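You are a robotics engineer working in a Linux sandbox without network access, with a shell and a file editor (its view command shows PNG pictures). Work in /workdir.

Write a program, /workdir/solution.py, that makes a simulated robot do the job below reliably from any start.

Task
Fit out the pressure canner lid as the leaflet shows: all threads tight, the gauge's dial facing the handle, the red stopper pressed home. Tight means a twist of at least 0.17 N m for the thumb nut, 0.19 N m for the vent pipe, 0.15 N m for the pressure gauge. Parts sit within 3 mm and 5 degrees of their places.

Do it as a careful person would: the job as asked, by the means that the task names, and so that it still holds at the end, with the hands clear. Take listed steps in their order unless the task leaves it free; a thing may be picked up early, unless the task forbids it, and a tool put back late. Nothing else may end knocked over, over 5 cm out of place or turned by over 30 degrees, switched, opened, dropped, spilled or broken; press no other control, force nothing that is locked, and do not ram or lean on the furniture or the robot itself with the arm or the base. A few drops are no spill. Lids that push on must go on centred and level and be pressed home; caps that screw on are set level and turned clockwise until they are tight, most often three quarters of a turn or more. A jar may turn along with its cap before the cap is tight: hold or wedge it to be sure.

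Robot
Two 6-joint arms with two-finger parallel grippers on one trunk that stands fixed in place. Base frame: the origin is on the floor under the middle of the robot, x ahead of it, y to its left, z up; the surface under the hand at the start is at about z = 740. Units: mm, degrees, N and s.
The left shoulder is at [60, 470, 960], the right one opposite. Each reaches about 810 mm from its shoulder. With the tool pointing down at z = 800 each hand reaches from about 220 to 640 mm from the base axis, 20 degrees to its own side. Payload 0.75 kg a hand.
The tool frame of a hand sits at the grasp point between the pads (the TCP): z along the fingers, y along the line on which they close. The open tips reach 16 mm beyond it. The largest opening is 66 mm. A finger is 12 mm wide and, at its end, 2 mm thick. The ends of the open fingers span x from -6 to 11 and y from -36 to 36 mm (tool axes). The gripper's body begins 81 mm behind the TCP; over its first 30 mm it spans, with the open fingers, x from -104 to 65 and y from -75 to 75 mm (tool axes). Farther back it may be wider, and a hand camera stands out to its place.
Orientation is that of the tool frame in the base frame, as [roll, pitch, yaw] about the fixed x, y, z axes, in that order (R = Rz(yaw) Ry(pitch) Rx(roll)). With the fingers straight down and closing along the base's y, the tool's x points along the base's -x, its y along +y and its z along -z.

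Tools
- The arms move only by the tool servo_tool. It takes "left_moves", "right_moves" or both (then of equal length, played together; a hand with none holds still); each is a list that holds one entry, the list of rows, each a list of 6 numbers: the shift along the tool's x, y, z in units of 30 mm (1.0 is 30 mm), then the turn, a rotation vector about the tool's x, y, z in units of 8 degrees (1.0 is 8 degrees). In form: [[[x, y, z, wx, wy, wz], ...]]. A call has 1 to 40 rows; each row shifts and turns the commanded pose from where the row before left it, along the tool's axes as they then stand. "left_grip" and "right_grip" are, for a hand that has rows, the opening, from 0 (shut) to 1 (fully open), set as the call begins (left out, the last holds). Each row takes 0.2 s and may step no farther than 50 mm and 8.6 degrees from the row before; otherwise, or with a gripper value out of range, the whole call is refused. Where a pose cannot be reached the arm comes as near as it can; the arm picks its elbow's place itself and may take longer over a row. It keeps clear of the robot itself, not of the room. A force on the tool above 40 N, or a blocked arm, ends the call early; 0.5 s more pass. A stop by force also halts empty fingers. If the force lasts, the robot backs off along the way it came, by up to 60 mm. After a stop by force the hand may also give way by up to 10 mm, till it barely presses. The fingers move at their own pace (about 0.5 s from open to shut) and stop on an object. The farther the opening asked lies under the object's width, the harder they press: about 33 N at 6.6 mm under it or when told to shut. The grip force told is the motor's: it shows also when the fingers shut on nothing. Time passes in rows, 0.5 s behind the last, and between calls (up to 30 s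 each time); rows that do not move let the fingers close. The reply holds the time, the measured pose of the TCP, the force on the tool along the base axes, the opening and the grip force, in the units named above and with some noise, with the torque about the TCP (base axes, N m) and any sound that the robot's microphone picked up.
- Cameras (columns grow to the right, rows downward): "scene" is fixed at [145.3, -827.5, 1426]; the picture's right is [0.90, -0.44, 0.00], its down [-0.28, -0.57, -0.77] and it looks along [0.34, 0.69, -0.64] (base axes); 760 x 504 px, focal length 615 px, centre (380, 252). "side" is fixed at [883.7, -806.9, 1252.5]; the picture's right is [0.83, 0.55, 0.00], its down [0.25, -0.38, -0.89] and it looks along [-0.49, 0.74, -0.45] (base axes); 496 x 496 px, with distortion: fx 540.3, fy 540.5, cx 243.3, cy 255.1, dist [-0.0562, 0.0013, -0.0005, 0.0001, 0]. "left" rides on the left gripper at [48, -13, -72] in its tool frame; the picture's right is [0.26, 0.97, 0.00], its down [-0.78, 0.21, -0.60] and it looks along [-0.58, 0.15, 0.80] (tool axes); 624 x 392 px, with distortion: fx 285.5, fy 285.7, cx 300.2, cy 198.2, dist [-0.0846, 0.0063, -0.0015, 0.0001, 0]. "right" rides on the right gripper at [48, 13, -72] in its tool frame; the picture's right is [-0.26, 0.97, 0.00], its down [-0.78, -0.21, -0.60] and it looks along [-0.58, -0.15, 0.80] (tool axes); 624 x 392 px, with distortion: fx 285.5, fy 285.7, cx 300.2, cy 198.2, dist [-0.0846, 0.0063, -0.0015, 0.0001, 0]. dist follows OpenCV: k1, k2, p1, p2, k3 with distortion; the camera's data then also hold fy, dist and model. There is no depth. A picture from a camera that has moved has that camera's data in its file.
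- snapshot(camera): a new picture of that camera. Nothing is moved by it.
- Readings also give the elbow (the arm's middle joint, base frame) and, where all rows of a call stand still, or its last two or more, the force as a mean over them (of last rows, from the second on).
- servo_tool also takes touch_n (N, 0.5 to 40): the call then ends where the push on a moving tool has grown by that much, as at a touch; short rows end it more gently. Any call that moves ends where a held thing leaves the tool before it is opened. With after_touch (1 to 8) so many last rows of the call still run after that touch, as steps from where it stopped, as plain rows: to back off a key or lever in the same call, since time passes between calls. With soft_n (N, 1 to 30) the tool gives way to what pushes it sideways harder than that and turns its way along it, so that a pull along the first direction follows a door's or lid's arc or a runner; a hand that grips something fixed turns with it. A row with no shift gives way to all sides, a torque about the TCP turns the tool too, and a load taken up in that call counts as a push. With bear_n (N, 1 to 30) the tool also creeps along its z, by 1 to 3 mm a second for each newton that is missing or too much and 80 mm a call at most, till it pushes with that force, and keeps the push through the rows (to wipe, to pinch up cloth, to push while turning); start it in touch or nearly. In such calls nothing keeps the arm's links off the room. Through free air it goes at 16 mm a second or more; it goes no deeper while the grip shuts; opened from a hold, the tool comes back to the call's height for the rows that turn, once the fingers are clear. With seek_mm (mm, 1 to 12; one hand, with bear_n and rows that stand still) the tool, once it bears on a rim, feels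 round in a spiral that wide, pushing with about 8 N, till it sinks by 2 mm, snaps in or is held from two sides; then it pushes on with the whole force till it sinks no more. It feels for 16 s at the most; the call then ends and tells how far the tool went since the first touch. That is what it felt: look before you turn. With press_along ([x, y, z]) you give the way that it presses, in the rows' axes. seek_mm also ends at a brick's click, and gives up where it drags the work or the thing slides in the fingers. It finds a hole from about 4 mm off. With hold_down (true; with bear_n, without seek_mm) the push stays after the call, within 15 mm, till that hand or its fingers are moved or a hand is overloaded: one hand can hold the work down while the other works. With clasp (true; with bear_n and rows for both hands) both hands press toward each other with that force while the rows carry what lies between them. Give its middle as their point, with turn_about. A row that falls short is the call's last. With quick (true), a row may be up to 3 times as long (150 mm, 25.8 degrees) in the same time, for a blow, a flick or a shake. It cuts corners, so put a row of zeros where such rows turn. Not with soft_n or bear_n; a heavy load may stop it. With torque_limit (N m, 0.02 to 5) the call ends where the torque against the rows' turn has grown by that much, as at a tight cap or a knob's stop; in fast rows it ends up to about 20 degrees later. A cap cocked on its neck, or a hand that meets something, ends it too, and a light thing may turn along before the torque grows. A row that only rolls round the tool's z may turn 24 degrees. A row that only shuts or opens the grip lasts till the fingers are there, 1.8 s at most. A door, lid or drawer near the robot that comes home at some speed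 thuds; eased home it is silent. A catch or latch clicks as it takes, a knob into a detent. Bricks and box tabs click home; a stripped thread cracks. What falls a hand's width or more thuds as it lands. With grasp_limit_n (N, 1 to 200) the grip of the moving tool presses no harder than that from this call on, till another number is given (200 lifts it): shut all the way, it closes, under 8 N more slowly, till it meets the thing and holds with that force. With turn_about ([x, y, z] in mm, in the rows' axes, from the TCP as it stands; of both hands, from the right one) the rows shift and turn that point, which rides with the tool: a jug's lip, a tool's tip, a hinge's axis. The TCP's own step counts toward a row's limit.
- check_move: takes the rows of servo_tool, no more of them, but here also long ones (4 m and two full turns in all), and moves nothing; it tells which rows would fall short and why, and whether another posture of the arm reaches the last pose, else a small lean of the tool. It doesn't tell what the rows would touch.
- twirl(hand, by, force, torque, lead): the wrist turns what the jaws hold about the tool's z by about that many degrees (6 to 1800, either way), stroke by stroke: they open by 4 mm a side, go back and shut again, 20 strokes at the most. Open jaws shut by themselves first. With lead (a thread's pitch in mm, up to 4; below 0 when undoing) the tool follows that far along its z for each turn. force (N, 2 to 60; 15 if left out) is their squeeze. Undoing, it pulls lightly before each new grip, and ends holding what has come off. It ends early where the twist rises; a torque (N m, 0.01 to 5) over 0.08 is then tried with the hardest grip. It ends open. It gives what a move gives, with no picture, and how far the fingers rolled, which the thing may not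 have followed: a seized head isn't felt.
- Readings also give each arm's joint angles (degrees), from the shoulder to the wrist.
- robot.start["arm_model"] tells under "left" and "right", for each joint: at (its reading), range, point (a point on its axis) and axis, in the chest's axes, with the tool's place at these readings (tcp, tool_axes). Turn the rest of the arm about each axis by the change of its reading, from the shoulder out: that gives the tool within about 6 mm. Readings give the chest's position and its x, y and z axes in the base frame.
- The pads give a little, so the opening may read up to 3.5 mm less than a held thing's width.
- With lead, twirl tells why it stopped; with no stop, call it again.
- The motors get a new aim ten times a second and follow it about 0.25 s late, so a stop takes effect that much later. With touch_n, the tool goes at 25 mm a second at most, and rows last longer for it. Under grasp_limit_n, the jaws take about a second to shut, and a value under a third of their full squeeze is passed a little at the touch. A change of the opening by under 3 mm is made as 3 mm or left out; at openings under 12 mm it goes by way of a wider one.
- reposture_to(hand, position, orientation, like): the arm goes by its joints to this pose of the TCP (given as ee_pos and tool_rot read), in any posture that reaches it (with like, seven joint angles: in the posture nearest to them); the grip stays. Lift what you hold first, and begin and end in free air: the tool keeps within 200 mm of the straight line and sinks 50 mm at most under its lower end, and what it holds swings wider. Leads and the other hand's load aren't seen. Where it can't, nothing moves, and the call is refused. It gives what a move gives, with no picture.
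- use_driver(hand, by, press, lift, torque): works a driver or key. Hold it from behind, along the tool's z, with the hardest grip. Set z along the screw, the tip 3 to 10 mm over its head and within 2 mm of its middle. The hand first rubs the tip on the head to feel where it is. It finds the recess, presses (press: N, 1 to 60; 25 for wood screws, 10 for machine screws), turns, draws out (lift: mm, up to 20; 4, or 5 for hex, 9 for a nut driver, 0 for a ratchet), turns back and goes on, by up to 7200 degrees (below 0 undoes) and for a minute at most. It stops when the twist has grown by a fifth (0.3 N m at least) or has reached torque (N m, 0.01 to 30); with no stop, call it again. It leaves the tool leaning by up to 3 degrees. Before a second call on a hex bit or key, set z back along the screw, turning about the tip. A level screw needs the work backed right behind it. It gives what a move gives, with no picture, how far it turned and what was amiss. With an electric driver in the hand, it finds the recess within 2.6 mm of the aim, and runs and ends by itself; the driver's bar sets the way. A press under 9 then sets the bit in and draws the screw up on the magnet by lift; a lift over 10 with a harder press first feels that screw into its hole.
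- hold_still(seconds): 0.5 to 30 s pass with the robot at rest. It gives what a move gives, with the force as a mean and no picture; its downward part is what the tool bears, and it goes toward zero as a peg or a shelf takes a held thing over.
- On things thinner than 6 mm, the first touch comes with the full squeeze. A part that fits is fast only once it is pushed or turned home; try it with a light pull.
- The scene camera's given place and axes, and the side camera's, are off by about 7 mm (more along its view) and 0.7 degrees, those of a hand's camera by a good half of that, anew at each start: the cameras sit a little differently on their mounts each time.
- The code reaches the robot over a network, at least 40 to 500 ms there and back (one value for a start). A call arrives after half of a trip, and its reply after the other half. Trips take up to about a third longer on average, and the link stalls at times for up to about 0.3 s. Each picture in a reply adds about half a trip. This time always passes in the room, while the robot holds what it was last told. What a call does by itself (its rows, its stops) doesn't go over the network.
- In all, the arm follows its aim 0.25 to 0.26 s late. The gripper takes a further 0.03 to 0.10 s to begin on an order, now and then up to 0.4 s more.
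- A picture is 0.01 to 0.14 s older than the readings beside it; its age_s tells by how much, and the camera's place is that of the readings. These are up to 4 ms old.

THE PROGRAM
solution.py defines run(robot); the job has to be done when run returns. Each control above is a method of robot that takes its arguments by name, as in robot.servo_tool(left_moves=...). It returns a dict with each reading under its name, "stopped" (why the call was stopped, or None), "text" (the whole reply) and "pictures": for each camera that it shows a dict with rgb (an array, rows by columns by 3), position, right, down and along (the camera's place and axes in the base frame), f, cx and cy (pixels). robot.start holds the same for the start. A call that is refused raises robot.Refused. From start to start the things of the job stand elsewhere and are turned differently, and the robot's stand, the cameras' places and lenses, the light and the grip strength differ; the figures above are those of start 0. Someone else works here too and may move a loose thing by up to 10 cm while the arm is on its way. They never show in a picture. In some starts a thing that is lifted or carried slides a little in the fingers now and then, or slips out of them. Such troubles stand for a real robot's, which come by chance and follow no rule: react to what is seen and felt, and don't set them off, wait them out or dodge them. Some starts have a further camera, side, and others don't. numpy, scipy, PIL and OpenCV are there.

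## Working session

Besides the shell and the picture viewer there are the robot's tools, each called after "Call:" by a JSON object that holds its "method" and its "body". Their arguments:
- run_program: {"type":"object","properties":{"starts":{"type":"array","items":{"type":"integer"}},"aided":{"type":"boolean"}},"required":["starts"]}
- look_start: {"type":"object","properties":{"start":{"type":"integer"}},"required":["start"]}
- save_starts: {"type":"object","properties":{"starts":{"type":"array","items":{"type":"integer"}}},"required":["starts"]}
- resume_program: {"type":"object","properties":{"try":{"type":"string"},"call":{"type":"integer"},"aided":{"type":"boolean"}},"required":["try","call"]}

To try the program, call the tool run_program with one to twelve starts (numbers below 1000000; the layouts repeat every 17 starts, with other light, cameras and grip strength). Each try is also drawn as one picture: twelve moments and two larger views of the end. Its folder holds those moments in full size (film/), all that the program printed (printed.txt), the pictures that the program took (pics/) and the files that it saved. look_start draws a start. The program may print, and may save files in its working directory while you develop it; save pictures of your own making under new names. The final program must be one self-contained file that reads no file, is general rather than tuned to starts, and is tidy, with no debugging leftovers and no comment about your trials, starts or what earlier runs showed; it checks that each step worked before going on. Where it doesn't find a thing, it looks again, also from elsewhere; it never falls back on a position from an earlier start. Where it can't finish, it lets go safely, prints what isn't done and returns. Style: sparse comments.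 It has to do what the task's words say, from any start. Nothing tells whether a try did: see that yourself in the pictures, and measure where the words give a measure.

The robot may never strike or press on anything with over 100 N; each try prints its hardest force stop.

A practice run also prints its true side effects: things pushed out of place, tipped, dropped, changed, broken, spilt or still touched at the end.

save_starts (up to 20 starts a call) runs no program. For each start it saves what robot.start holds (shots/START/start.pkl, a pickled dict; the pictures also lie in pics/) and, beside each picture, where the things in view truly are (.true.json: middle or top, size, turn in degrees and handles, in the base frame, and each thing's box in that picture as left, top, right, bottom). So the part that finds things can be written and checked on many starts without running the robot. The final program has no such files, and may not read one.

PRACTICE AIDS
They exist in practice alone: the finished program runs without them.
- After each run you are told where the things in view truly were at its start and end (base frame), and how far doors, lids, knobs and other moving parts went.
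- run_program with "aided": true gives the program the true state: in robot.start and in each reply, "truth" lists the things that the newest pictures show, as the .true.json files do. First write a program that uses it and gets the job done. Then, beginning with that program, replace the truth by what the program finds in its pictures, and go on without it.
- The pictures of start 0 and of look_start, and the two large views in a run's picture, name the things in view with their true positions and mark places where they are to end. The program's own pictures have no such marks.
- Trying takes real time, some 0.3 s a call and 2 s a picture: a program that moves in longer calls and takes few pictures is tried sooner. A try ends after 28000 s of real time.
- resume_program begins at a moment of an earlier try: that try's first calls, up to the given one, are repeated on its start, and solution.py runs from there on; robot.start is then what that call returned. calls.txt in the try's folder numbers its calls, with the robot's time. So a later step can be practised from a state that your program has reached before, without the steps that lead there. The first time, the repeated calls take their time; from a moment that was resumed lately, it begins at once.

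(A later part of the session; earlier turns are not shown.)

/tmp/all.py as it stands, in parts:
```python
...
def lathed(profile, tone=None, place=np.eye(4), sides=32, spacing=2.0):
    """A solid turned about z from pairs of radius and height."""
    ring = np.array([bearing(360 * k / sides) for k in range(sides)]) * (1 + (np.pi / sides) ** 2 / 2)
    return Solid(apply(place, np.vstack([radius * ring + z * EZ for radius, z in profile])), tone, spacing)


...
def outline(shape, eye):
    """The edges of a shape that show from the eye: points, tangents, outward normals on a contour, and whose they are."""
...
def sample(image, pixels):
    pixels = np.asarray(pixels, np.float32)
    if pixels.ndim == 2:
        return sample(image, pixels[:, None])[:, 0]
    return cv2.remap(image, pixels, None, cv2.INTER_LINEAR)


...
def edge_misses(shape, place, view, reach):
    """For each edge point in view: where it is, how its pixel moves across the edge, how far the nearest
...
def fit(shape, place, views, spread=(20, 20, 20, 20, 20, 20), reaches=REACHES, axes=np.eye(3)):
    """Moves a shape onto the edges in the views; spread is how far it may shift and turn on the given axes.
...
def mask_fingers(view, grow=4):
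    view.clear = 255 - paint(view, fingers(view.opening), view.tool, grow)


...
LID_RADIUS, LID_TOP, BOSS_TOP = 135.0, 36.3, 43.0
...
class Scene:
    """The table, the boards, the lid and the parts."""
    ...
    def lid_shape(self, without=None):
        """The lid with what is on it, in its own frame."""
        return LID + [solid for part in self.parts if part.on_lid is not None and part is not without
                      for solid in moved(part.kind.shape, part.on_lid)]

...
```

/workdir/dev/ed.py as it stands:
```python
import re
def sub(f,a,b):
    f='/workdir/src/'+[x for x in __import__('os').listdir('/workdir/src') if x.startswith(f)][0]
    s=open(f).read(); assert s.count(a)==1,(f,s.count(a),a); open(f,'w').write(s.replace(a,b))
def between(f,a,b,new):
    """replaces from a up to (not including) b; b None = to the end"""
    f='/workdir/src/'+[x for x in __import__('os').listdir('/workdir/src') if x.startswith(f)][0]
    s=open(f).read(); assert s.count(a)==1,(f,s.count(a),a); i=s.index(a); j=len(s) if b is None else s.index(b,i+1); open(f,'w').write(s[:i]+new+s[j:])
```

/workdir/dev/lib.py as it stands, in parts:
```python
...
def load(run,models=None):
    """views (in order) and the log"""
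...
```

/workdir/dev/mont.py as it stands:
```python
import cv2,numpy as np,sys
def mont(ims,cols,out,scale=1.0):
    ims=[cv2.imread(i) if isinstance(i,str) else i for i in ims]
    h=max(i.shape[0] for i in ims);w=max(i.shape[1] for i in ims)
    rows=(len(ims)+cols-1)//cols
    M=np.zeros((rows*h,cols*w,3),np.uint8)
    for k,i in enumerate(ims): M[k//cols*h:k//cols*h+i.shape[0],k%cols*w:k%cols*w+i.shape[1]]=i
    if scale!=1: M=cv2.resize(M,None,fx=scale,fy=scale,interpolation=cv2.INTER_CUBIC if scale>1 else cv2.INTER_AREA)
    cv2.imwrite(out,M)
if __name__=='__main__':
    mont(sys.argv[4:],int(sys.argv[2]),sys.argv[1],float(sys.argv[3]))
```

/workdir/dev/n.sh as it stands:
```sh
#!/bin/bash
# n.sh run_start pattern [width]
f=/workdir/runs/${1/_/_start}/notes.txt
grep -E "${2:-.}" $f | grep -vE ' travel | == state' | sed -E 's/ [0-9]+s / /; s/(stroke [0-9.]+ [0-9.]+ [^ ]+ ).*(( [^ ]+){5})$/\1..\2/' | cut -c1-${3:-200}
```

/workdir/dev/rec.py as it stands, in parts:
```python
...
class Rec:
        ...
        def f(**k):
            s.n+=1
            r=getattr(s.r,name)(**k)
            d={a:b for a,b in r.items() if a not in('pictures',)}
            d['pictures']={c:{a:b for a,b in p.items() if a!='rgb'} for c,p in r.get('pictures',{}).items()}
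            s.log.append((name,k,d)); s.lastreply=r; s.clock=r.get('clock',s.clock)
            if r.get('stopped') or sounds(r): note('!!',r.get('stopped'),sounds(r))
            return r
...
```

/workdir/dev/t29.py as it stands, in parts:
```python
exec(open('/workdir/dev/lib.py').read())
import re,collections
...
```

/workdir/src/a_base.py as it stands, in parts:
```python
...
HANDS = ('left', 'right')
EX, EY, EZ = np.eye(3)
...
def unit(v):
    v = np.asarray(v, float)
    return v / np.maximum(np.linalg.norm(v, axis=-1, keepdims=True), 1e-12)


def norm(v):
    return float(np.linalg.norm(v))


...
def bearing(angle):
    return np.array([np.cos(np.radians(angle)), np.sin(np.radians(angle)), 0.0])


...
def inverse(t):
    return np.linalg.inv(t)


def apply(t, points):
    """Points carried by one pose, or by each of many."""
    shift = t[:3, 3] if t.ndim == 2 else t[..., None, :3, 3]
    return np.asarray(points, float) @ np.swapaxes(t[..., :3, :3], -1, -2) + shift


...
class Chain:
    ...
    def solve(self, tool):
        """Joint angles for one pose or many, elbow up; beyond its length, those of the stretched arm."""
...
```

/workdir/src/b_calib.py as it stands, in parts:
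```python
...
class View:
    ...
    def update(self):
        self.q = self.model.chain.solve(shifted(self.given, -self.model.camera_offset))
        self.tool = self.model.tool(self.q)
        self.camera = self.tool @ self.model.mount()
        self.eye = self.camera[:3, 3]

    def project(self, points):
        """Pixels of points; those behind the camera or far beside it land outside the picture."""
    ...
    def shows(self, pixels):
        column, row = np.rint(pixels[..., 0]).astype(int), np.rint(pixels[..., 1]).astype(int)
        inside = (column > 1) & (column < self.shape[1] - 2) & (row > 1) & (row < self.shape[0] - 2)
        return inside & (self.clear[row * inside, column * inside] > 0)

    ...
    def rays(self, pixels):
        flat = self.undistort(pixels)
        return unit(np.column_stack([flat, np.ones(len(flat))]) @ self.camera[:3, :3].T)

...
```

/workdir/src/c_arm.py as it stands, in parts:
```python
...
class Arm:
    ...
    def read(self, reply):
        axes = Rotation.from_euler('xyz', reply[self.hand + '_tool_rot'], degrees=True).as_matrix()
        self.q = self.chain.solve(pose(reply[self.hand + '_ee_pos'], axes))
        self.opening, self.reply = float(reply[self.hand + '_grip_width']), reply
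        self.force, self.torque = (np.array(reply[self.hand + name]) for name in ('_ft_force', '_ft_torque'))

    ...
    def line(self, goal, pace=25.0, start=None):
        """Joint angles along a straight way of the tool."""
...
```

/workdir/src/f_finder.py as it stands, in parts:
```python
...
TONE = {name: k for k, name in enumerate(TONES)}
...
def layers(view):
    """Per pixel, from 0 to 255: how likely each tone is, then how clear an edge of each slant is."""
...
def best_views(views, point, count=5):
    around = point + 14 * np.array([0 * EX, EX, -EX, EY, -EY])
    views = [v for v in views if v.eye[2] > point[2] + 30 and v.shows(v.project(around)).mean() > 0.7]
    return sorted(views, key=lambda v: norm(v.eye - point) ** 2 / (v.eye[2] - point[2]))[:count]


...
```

View /workdir/v/a.png

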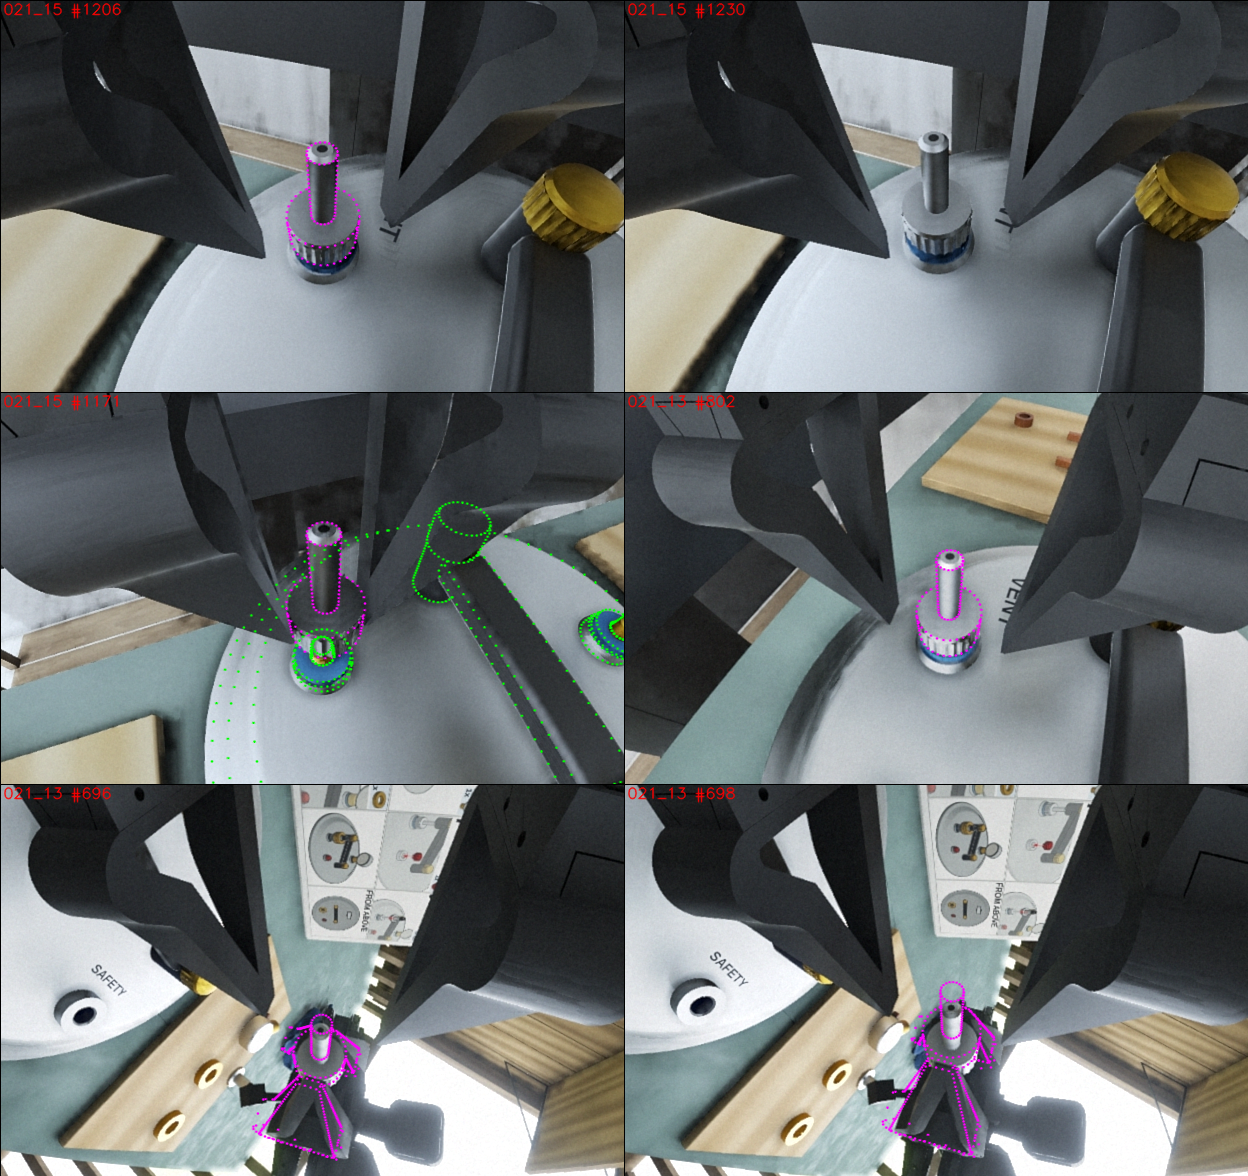

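```bash
cd /workdir; dev/n.sh 021_1 . 170 | awk '{n=substr($1,2)+0} n>255 && n<410' | head -50; python3 dev/show.py 021_1 2 624 300 395 401 021_7 825 831 829
```

```text
#262 stroke 71.43 23.40 -135:0.07 .. 103:0.03 119:0.00 134:-0.03 149:0.05 149:0.05
#268 lid 0.60 0.86 [-0.1 -0.2 0.2] 0.06 0.05
#268 regrip 0.69 [0.0 -0.0 71.7] 17.81
#291 stroke 70.39 23.40 -136:0.08 .. 104:-0.01 118:0.07 134:0.00 149:0.01 149:0.05
#297 lid 0.59 0.87 [0.3 0.0 0.1] 0.39 0.27
#297 regrip 0.60 [-0.0 -0.1 71.4] 78.08
#323 stroke 70.51 23.10 -136:0.06 .. 103:0.07 118:0.02 133:0.02 148:-0.01 149:0.05
#329 lid 0.62 0.82 [0.1 -0.1 -0.3] 0.31 0.18
#329 regrip 0.61 [-0.0 -0.0 70.4] 137.56
#352 stroke 69.41 23.10 -135:0.03 .. 104:-0.05 119:-0.01 134:0.01 148:0.18 148:0.29
#358 lid 0.61 0.83 [-0.1 -0.1 0.1] 0.13 0.13
#358 regrip 0.63 [-0.0 0.0 69.5] -161.06
#361 stroke 70.02 23.40 -139:0.43
#370 lid 0.60 0.92 [-0.4 0.1 -0.1] 0.19 0.18
#370 VERIFY second thumb nut 1.47 [-0.6 -0.4 69.6] 1.02 -172.48 felt 70.14
#370 STEP first thumb nut
#370 stage 97 35.57 27.74 [-90.0 0.0] 60.00
#376 lid 0.56 0.74 [0.4 0.1 0.7] 0.26 0.22
#376 drag right -4.00 15 15 0.00
#379 lid 0.64 1.09 [-0.1 0.2 -0.5] 0.22 0.21
#382 shut [0.7 -0.7 0.3] 21.10 21
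#383   dragged [-2.4 1.2 -0.3] -1.32 1.39 21.10
#384   dragged [-2.5 0.4 -0.4] -1.71 1.37 21.10
#385   dragged [-1.6 0.7 -0.3] -1.19 1.09 21.10
#386   dragged [-3.2 0.8 -0.4] -0.58 0.64 21.10
#387   dragged [1.2 -0.3 -0.5] -0.26 0.35 21.10
#388   dragged [-3.1 0.3 -0.3] -0.14 0.21 21.10
#389   dragged [-0.0 -0.4 -0.5] 0.08 0.11 21.10
#390   dragged [1.2 -0.5 -0.1] -0.82 2.09 22.60
#391   dragged [1.5 -0.9 -0.2] -1.83 1.57 23.40
#392   dragged [4.4 -1.8 -0.1] -1.54 0.79 23.90
#393   dragged [5.1 -1.5 0.0] -0.72 0.63 24.20
#394   dragged [4.3 -1.7 -0.1] 1.20 0.51 24.40
#395   dragged [3.6 -1.4 -0.1] -0.47 0.43 24.20
#396   dragged [2.8 -1.3 -0.0] -0.45 0.14 25.00
#407 lid 0.22 0.22 [5.2 -6.6 0.1] 2.24 0.55
#407 lid 0.21 0.22 [-1.8 2.8 0.1] 6.20 0.24
```

View /workdir/v/a.png

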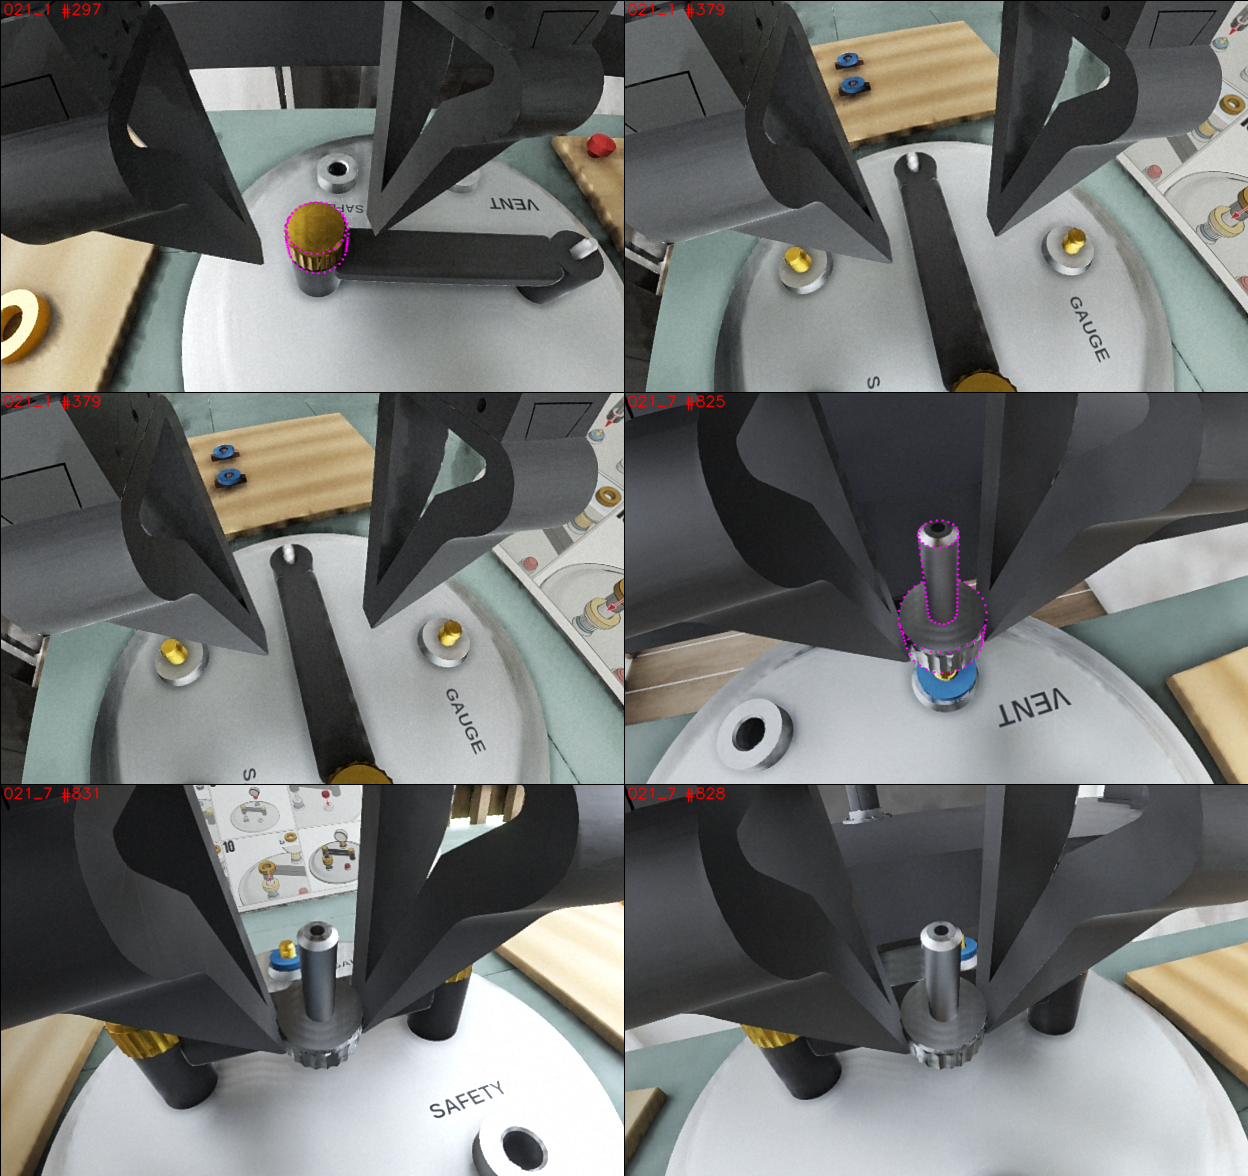

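```bash
cd /workdir; cat >> dev/lib.py <<'E'
def restore(run,tag=None,call=None):
    """views of a run with its calibration, and its stashed states as (call, tag, scene, state)"""
    V,L,mod=load(run.replace('_','_start')); S=[n for n in L['notes'] if n[1]=='state']; g=[n for n in L['notes'] if n[1]=='ground'][0]
    for h,a in zip(HANDS,S[0][3]['arms']): mod[h].values=a['values'].copy(); mod[h].camera_offset=a['off']; mod[h].grey=a['grey']
    for v in V: v.update(); mask_fingers(v,5)
    out=[]
    for n,_,tag,st in S:
        sc=Scene(); sc.lid=st['lid']; sc.ground=g[2].astype(np.float32); sc.table=g[3]
        for p,(pl,ol,arm,ih,w) in zip(sc.parts,st['parts']): p.place,p.on_lid,p.arm,p.in_hand=pl,ol,arm,ih
        out.append((n,tag,sc,st))
    return V,L,mod,out
E
cat > dev/t30.py <<'E'
exec(open('/workdir/dev/lib.py').read())
import collections
R=collections.defaultdict(list)
for run in ('021_13','021_15','021_7'):
    V,L,mod,S=restore(run)
    for n,tag,sc,st in S:
        if not tag.startswith('done'): continue
        shape=sc.lid_shape(); names=['rim','dome','safety','safety mouth','boss','nipple','boss','nipple','stud','stud']+[p.kind.name+str(k) for p in sc.parts if p.on_lid is not None for k in range(len(p.kind.shape))]
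        for v in [v for v in V if v.call<=n][-2:]:
            pl=fit(shape,sc.lid,[v],(2,2,2,.3,.3,1),(2,1.5))[0]
            P,t,o,own=outline(shape,apply(inverse(pl),v.eye)); k=v.shows(v.project(apply(pl,P))); P=P[k];o=o[k]
            _,_,m,c,own=edge_misses(shape,pl,v,3)
            for p,oo,mm,cc,ow in zip(P,o,m,c,own): R[(names[ow],'contour' if oo.any() else 'inner', round(p[2]) if ow in(0,1,2,4,6) else -1)].append((cc*np.exp(-mm**2/2),mm,cc))
    del V
for k in sorted(R):
    a=np.array(R[k])
    if len(a)>40: print(k,len(a),'%.2f'%a[:,0].mean(),'clear %.2f'%a[:,2].mean(),'|miss| %.2f'%np.median(np.abs(a[:,1])))
E
python3 dev/t30.py
```

```text
('boss', 'contour', 36) 499 0.34 clear 0.88 |miss| 1.60
('boss', 'contour', 37) 66 0.29 clear 0.86 |miss| 2.01
('boss', 'contour', 40) 65 0.42 clear 0.86 |miss| 1.31
('boss', 'contour', 42) 63 0.52 clear 0.83 |miss| 1.04
('boss', 'contour', 43) 328 0.48 clear 0.64 |miss| 0.51
('boss', 'inner', 43) 487 0.71 clear 0.89 |miss| 0.37
('dome', 'contour', 9) 310 0.12 clear 0.26 |miss| 1.28
('dome', 'contour', 36) 853 0.49 clear 0.76 |miss| 0.83
('dome', 'inner', 36) 410 0.30 clear 0.59 |miss| 1.23
('handle0', 'contour', -1) 1202 0.68 clear 0.94 |miss| 0.55
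('handle0', 'inner', -1) 554 0.39 clear 0.82 |miss| 1.38
('handle1', 'contour', -1) 725 0.59 clear 0.93 |miss| 0.81
('handle1', 'inner', -1) 173 0.54 clear 0.82 |miss| 0.84
('handle2', 'contour', -1) 821 0.68 clear 0.94 |miss| 0.66
('handle2', 'inner', -1) 186 0.67 clear 0.90 |miss| 0.65
('handle3', 'contour', -1) 116 0.61 clear 0.89 |miss| 0.80
('handle3', 'inner', -1) 79 0.65 clear 0.86 |miss| 0.48
('handle4', 'contour', -1) 81 0.70 clear 0.94 |miss| 0.75
('handle4', 'inner', -1) 54 0.72 clear 0.97 |miss| 0.74
('nipple', 'contour', -1) 1246 0.80 clear 0.96 |miss| 0.41
('nipple', 'inner', -1) 462 0.64 clear 0.91 |miss| 0.78
('rim', 'contour', 9) 579 0.15 clear 0.39 |miss| 1.57
('safety', 'contour', 36) 198 0.82 clear 0.94 |miss| 0.39
('safety', 'contour', 46) 240 0.29 clear 0.55 |miss| 1.18
('safety', 'inner', 46) 215 0.72 clear 0.87 |miss| 0.40
('safety mouth', 'contour', -1) 310 0.83 clear 1.00 |miss| 0.32
('safety mouth', 'inner', -1) 137 0.86 clear 1.00 |miss| 0.30
('stud', 'contour', -1) 259 0.62 clear 0.93 |miss| 0.84
('stud', 'inner', -1) 116 0.27 clear 0.74 |miss| 1.80
('thumb nut0', 'contour', -1) 1220 0.65 clear 0.93 |miss| 0.69
('thumb nut0', 'inner', -1) 497 0.70 clear 0.90 |miss| 0.44
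('washer0', 'contour', -1) 387 0.68 clear 0.96 |miss| 0.72
('washer0', 'inner', -1) 198 0.68 clear 0.90 |miss| 0.63
('washer2', 'contour', -1) 199 0.80 clear 0.99 |miss| 0.52
('washer2', 'inner', -1) 130 0.80 clear 0.99 |miss| 0.40
```

```bash
cd /workdir; cat > dev/t31.py <<'E'
exec(open('/workdir/dev/lib.py').read())
ims=[]
for run,tags in (('021_13',['done handle','done washer of the gauge']),('021_7',['done second thumb nut','done washer of the vent'])):
    V,L,mod,S=restore(run)
    for n,tag,sc,st in S:
        if tag not in tags: continue
        shape=sc.lid_shape(); v=[v for v in V if v.call<=n][-1]
        pl=fit(shape,sc.lid,[v],(2,2,2,.3,.3,1),(2,1.5))[0]
        u=v.project(apply(pl,outline(shape,apply(inverse(pl),v.eye))[0])); s=1.5
        im=cv2.resize(v.rgb[...,::-1],None,fx=s,fy=s,interpolation=cv2.INTER_CUBIC)
        for x in (u+0.5)*s-0.5:
            if np.abs(x).max()<3000: cv2.circle(im,tuple(np.round(x*8).astype(int).tolist()),6,(255,0,255),-1,cv2.LINE_AA,3)
        ims.append(im[::-1,::-1].copy())
mont(ims,2,'/workdir/v/a.png')
E
python3 dev/t31.py
```

```text
(no output)
```

View /workdir/v/a.png

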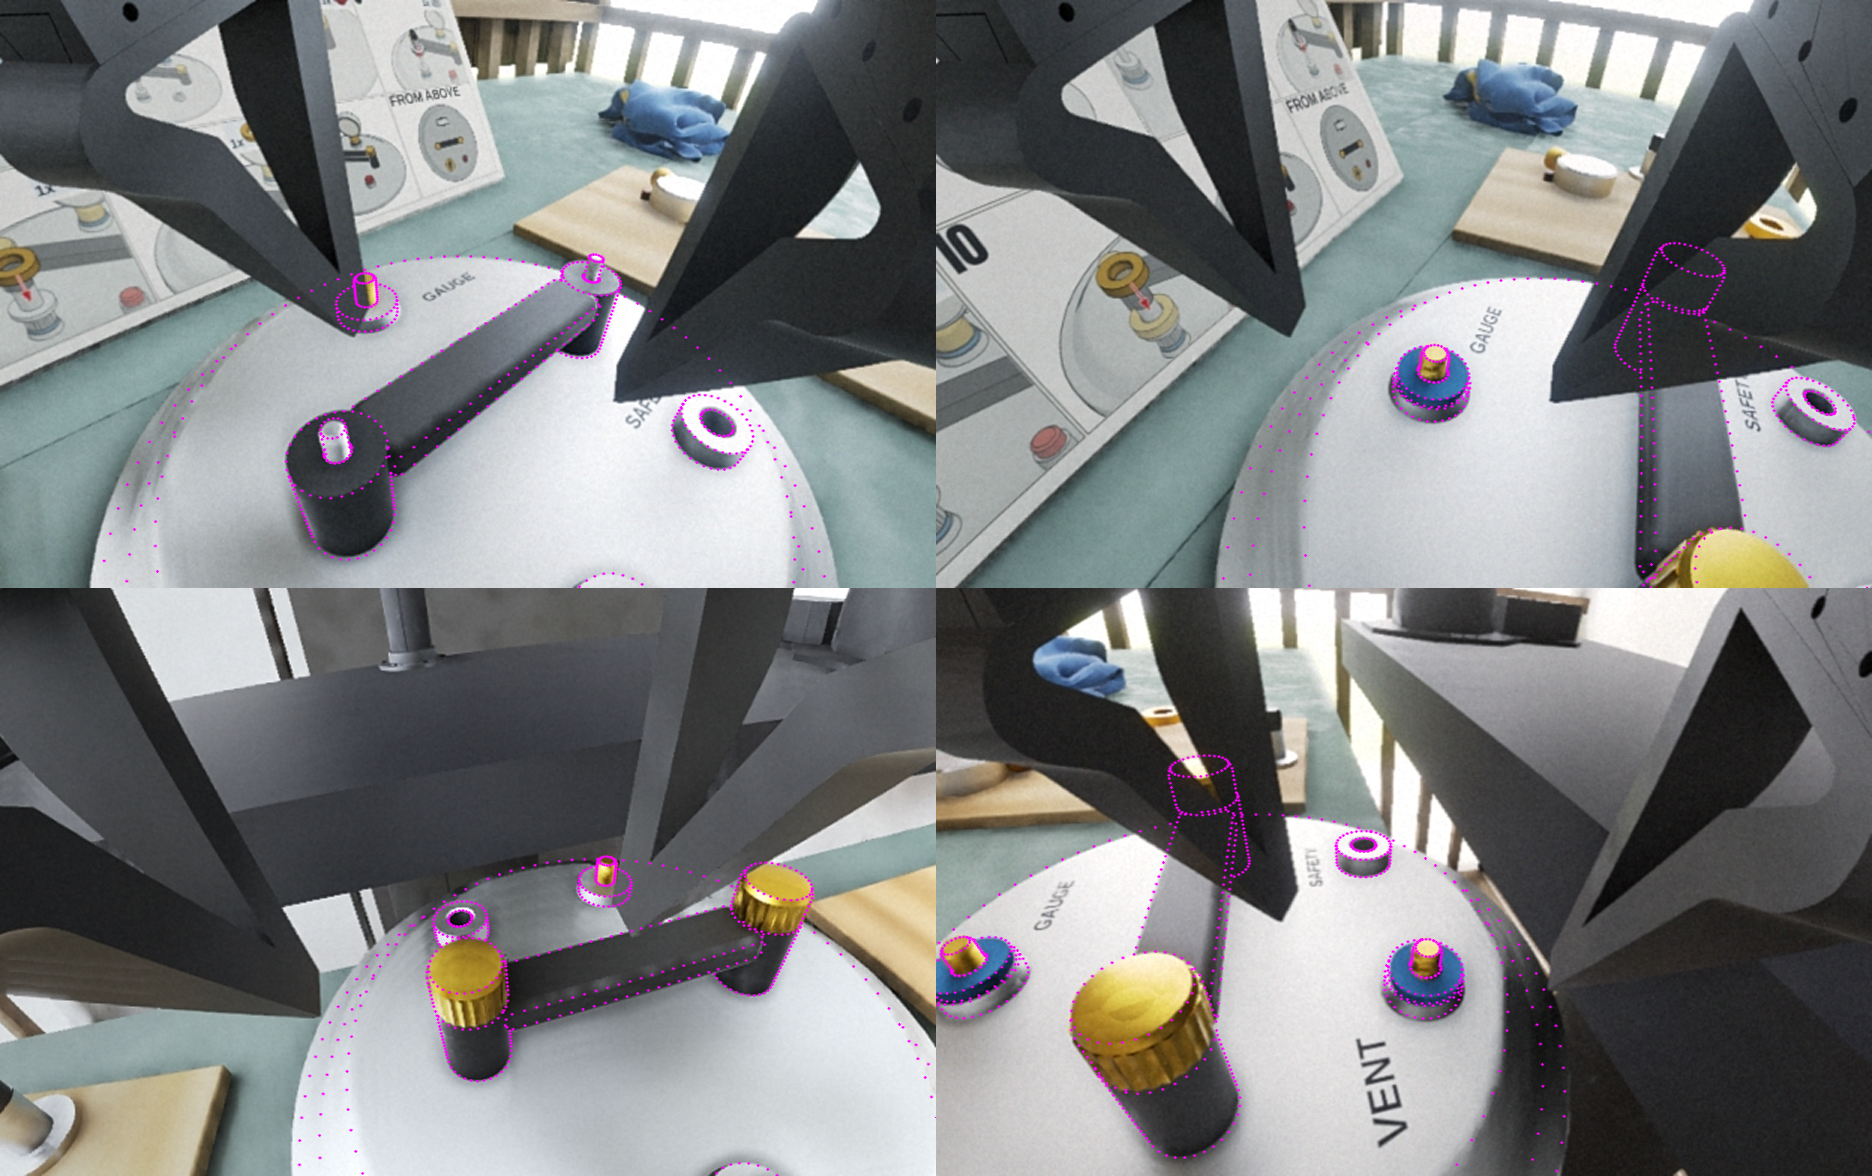

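```bash
cd /workdir; cat > dev/t32.py <<'E'
exec(open('/workdir/dev/lib.py').read())
# space carving in (r,z): how often a point of the profile plane is seen against table colour
rr,zz=np.meshgrid(np.arange(95,150,0.25),np.arange(-2,45,0.25)); tot=np.zeros(rr.shape); 
W=[]
for run in ('021_13','021_15','021_7'):
    V,L,mod,S=restore(run)
    for n,tag,sc,st in S:
        if tag=='read': vs=best_views([v for v in V if v.call<=n],sc.lid[:3,3]+36*EZ,8)
        elif tag.startswith('done'): vs=[v for v in V if v.call<=n][-2:]
        else: continue
        for v in vs:
            pl=fit(sc.lid_shape()[2:],sc.lid,[v],(2,2,2,.2,.2,1),(3,2,1.5))[0]; e=apply(inverse(pl),v.eye); Lr=layers(v)
            for a in range(0,360,6):
                d=bearing(a); out=v.project(apply(pl,np.array([147*d,147*d+25*EZ,128*d+10*EZ])))
                if not v.shows(out).all(): continue
                # along the picture line through the rim, find the step from steel to table
                p=v.project(apply(pl,np.array([100*d+20*EZ,170*d+20*EZ]))); k=np.linspace(0,1,400); u=p[0]+k[:,None]*(p[1]-p[0])
                ok=v.shows(u); t=sample(Lr[TONE['table']],u)/255.; s=sample(Lr[TONE['steel']],u)/255.
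                c=np.cumsum((t-s)*ok); i=c.argmin()
                if i<30 or i>360 or t[i+12:i+35].mean()<.7 or s[i-25:i-8].mean()<.7 or not ok[i-25:i+35].all(): continue
                g=np.linalg.norm(np.diff(sample(v.rgb.astype(np.float32),u[i-15:i+16]),axis=0),axis=1); i=i-15+ndimage.gaussian_filter1d(g,2).argmax()
                W.append((e,pl[:3,:3].T@v.rays(u[i:i+2].mean(0,keepdims=True))[0]))
    del V
pickle.dump(W,open('/workdir/dev/data/sil.pkl','wb')); print(len(W))
im=np.full((47*16,60*16,3),255,np.uint8)
for e,r in W[::2]:
    z=np.arange(-2,45,1.); P=e+r*((z-e[2])/r[2])[:,None]; R=np.hypot(P[:,0],P[:,1])
    cv2.polylines(im,[np.c_[(R-95)*16,(45-z)*16].clip(-3000,3000).astype(np.int32)],False,(120,60,0),1,cv2.LINE_AA)
for r in range(100,155,10): cv2.line(im,((r-95)*16,0),((r-95)*16,999),(0,0,255)); cv2.putText(im,str(r),((r-95)*16,740),0,.5,(0,0,255))
for z in range(0,45,10): cv2.line(im,(0,(45-z)*16),(999,(45-z)*16),(0,0,255)); cv2.putText(im,str(z),(0,(45-z)*16),0,.5,(0,0,255))
cv2.imwrite('/workdir/v/a.png',im)
E
python3 dev/t32.py
```

```text
1138
```

View /workdir/v/a.png

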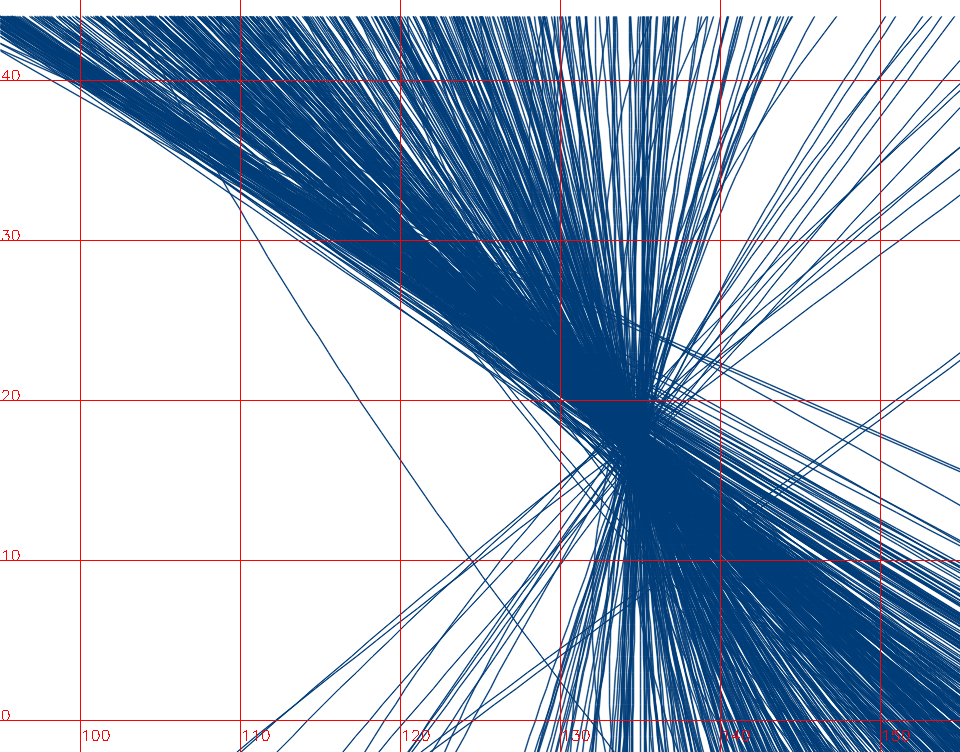

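```bash
cd /workdir; python3 - <<'E'
import pickle,numpy as np
from scipy.optimize import least_squares
W=pickle.load(open('/workdir/dev/data/sil.pkl','rb')); e=np.array([w[0] for w in W]); r=np.array([w[1] for w in W])
z=17; P=e+r*((z-e[:,2])/r[:,2])[:,None]; d=P[:,:2]/np.linalg.norm(P[:,:2],axis=1)[:,None]; sl=(r[:,:2]*d).sum(1)/-r[:,2]
for lo,hi in((-9,0.9),(0.9,1.3)):
  k=(sl>lo)&(sl<hi); f=lambda p:(np.linalg.norm((e+r*((p[1]-e[:,2])/r[:,2])[:,None])[:,:2],axis=1)-p[0])[k]
  s=least_squares(f,[135,17],loss='soft_l1',f_scale=.5); print(k.sum(),s.x,np.median(np.abs(f(s.x))))
E
cat > /tmp/x.py <<'E'
exec(open('/workdir/dev/ed.py').read())
between('e_','LID_BODY = [','LID_FITTINGS','LID_BODY = [lathed([(LID_RADIUS, 0), (LID_RADIUS, 17.5), (107, LID_TOP)], \'steel\', sides=120, spacing=50)]\n')
E
python3 /tmp/x.py; cat > dev/t30.py <<'E'
exec(open('/workdir/dev/lib.py').read())
import collections
R=collections.defaultdict(list)
for run in ('021_13','021_15','021_7'):
    V,L,mod,S=restore(run)
    for n,tag,sc,st in S:
        if not tag.startswith('done'): continue
        shape=sc.lid_shape(); names=['body','safety','safety mouth','boss','nipple','boss','nipple','stud','stud']+[p.kind.name+'0112'[min(k,3)] for p in sc.parts if p.on_lid is not None for k in range(len(p.kind.shape))]
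        for v in [v for v in V if v.call<=n][-2:]:
            pl=fit(shape,sc.lid,[v],(2,2,2,.3,.3,1),(3,2,1.5))[0]
            P,t,o,own=outline(shape,apply(inverse(pl),v.eye)); k=v.shows(v.project(apply(pl,P))); P=P[k];o=o[k];t=t[k]
            W,sl,m,c,own=edge_misses(shape,pl,v,4); sl=sl@pl[:3,:3]; e=apply(inverse(pl),v.eye)
            for p,oo,tt,s,mm,cc,ow in zip(P,o,t,sl,m,c,own):
                mid=shape[ow].corners.mean(0); d=(p-mid)*[1,1,0]; d=unit(d) if ow!=9 else EX*np.sign(p[0]); side=abs(tt[2])>.7
                z=p[2]-shape[ow].corners[:,2].min()
                R[(names[ow],-1 if side else round(z),'contour' if oo.any() else 'inner')].append((cc*np.exp(-mm**2/2),mm,cc,s@d,s[2]))
    del V
for k in sorted(R):
    a=np.array(R[k])
    if len(a)>60:
        w=a[:,2]**2; J=a[:,3:]; x=np.zeros(2)
        for i in range(8): ww=w/(1+(a[:,1]-J@x)**2); x=np.linalg.solve(J.T@(ww[:,None]*J)+3*np.eye(2),J.T@(ww*a[:,1]))
        print(k,len(a),'share %.2f'%a[:,0].mean(),'clear %.2f'%a[:,2].mean(),'dr,dz',x,'-> %.2f'%np.mean(a[:,2]*np.exp(-(a[:,1]-J@x)**2/2)))
E
python3 dev/t30.py
```

```text
606 [134.70684566  17.0423318 ] 0.3659119135304536
328 [134.3279448   17.55699385] 0.5345065231880852
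('body', 18, 'contour') 1197 share 0.73 clear 0.89 dr,dz [ 0.08 -0.42] -> 0.76
('body', 36, 'contour') 302 share 0.84 clear 0.93 dr,dz [0.24 0.  ] -> 0.85
('boss', -1, 'contour') 193 share 0.40 clear 0.87 dr,dz [-0.25  0.  ] -> 0.44
('boss', 0, 'contour') 498 share 0.33 clear 0.89 dr,dz [1.15 0.32] -> 0.66
('boss', 7, 'contour') 330 share 0.48 clear 0.66 dr,dz [-0.24  0.33] -> 0.49
('boss', 7, 'inner') 487 share 0.70 clear 0.90 dr,dz [-0.02  0.11] -> 0.70
('handle0', 0, 'contour') 525 share 0.63 clear 0.96 dr,dz [-0.15 -1.16] -> 0.75
('handle0', 8, 'contour') 628 share 0.76 clear 0.97 dr,dz [-0.   -0.02] -> 0.76
('handle0', 8, 'inner') 531 share 0.41 clear 0.86 dr,dz [ 0.24 -0.57] -> 0.55
('handle1', -1, 'contour') 853 share 0.61 clear 0.96 dr,dz [-0.29  0.  ] -> 0.67
('handle1', 0, 'contour') 461 share 0.73 clear 0.97 dr,dz [-0.22 -0.  ] -> 0.76
('handle1', 34, 'contour') 231 share 0.67 clear 0.88 dr,dz [0.03 0.2 ] -> 0.69
('handle1', 34, 'inner') 359 share 0.63 clear 0.87 dr,dz [-0.13 -0.01] -> 0.64
('handle2', 0, 'contour') 173 share 0.65 clear 0.90 dr,dz [-0.    0.03] -> 0.65
('handle2', 0, 'inner') 133 share 0.68 clear 0.90 dr,dz [-0.03 -0.12] -> 0.69
('nipple', -1, 'contour') 732 share 0.79 clear 0.97 dr,dz [ 0.16 -0.28] -> 0.82
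('nipple', 0, 'contour') 182 share 0.81 clear 0.97 dr,dz [0.08 0.45] -> 0.85
('nipple', 12, 'contour') 333 share 0.80 clear 0.94 dr,dz [0.02 0.14] -> 0.82
('nipple', 12, 'inner') 464 share 0.62 clear 0.92 dr,dz [-0.13  0.47] -> 0.70
('safety', -1, 'contour') 143 share 0.64 clear 0.78 dr,dz [ 0.1 -0. ] -> 0.66
('safety', 0, 'contour') 197 share 0.82 clear 0.96 dr,dz [0.04 0.44] -> 0.87
('safety', 10, 'contour') 241 share 0.28 clear 0.58 dr,dz [0.15 0.99] -> 0.48
('safety', 10, 'inner') 212 share 0.72 clear 0.88 dr,dz [-0.06  0.25] -> 0.76
('safety mouth', 0, 'contour') 279 share 0.85 clear 1.00 dr,dz [0.01 0.01] -> 0.85
('safety mouth', 0, 'inner') 136 share 0.87 clear 1.00 dr,dz [0.2 0.2] -> 0.89
('stud', -1, 'contour') 140 share 0.64 clear 0.95 dr,dz [ 0.12 -0.  ] -> 0.65
('stud', 44, 'contour') 119 share 0.55 clear 0.91 dr,dz [-0.4   0.55] -> 0.60
('stud', 44, 'inner') 116 share 0.27 clear 0.81 dr,dz [-0.08  1.  ] -> 0.46
('thumb nut0', -1, 'contour') 418 share 0.74 clear 0.96 dr,dz [ 0.12 -0.53] -> 0.76
('thumb nut0', 0, 'contour') 332 share 0.45 clear 0.94 dr,dz [0.07 1.19] -> 0.70
('thumb nut0', 14, 'contour') 104 share 0.71 clear 0.96 dr,dz [ 0.03 -0.29] -> 0.71
('thumb nut0', 16, 'contour') 364 share 0.73 clear 0.93 dr,dz [-0.09 -0.19] -> 0.79
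('thumb nut0', 16, 'inner') 497 share 0.70 clear 0.92 dr,dz [-0.07  0.06] -> 0.72
('washer0', 0, 'contour') 131 share 0.57 clear 0.97 dr,dz [-0.16 -0.91] -> 0.64
('washer0', 4, 'contour') 204 share 0.79 clear 0.96 dr,dz [-0.11  0.03] -> 0.80
('washer0', 4, 'inner') 198 share 0.73 clear 0.91 dr,dz [ 0.   -0.12] -> 0.73
('washer1', 0, 'contour') 173 share 0.81 clear 0.99 dr,dz [-0.03  0.08] -> 0.82
('washer1', 0, 'inner') 131 share 0.82 clear 0.99 dr,dz [-0.23 -0.3 ] -> 0.83
```

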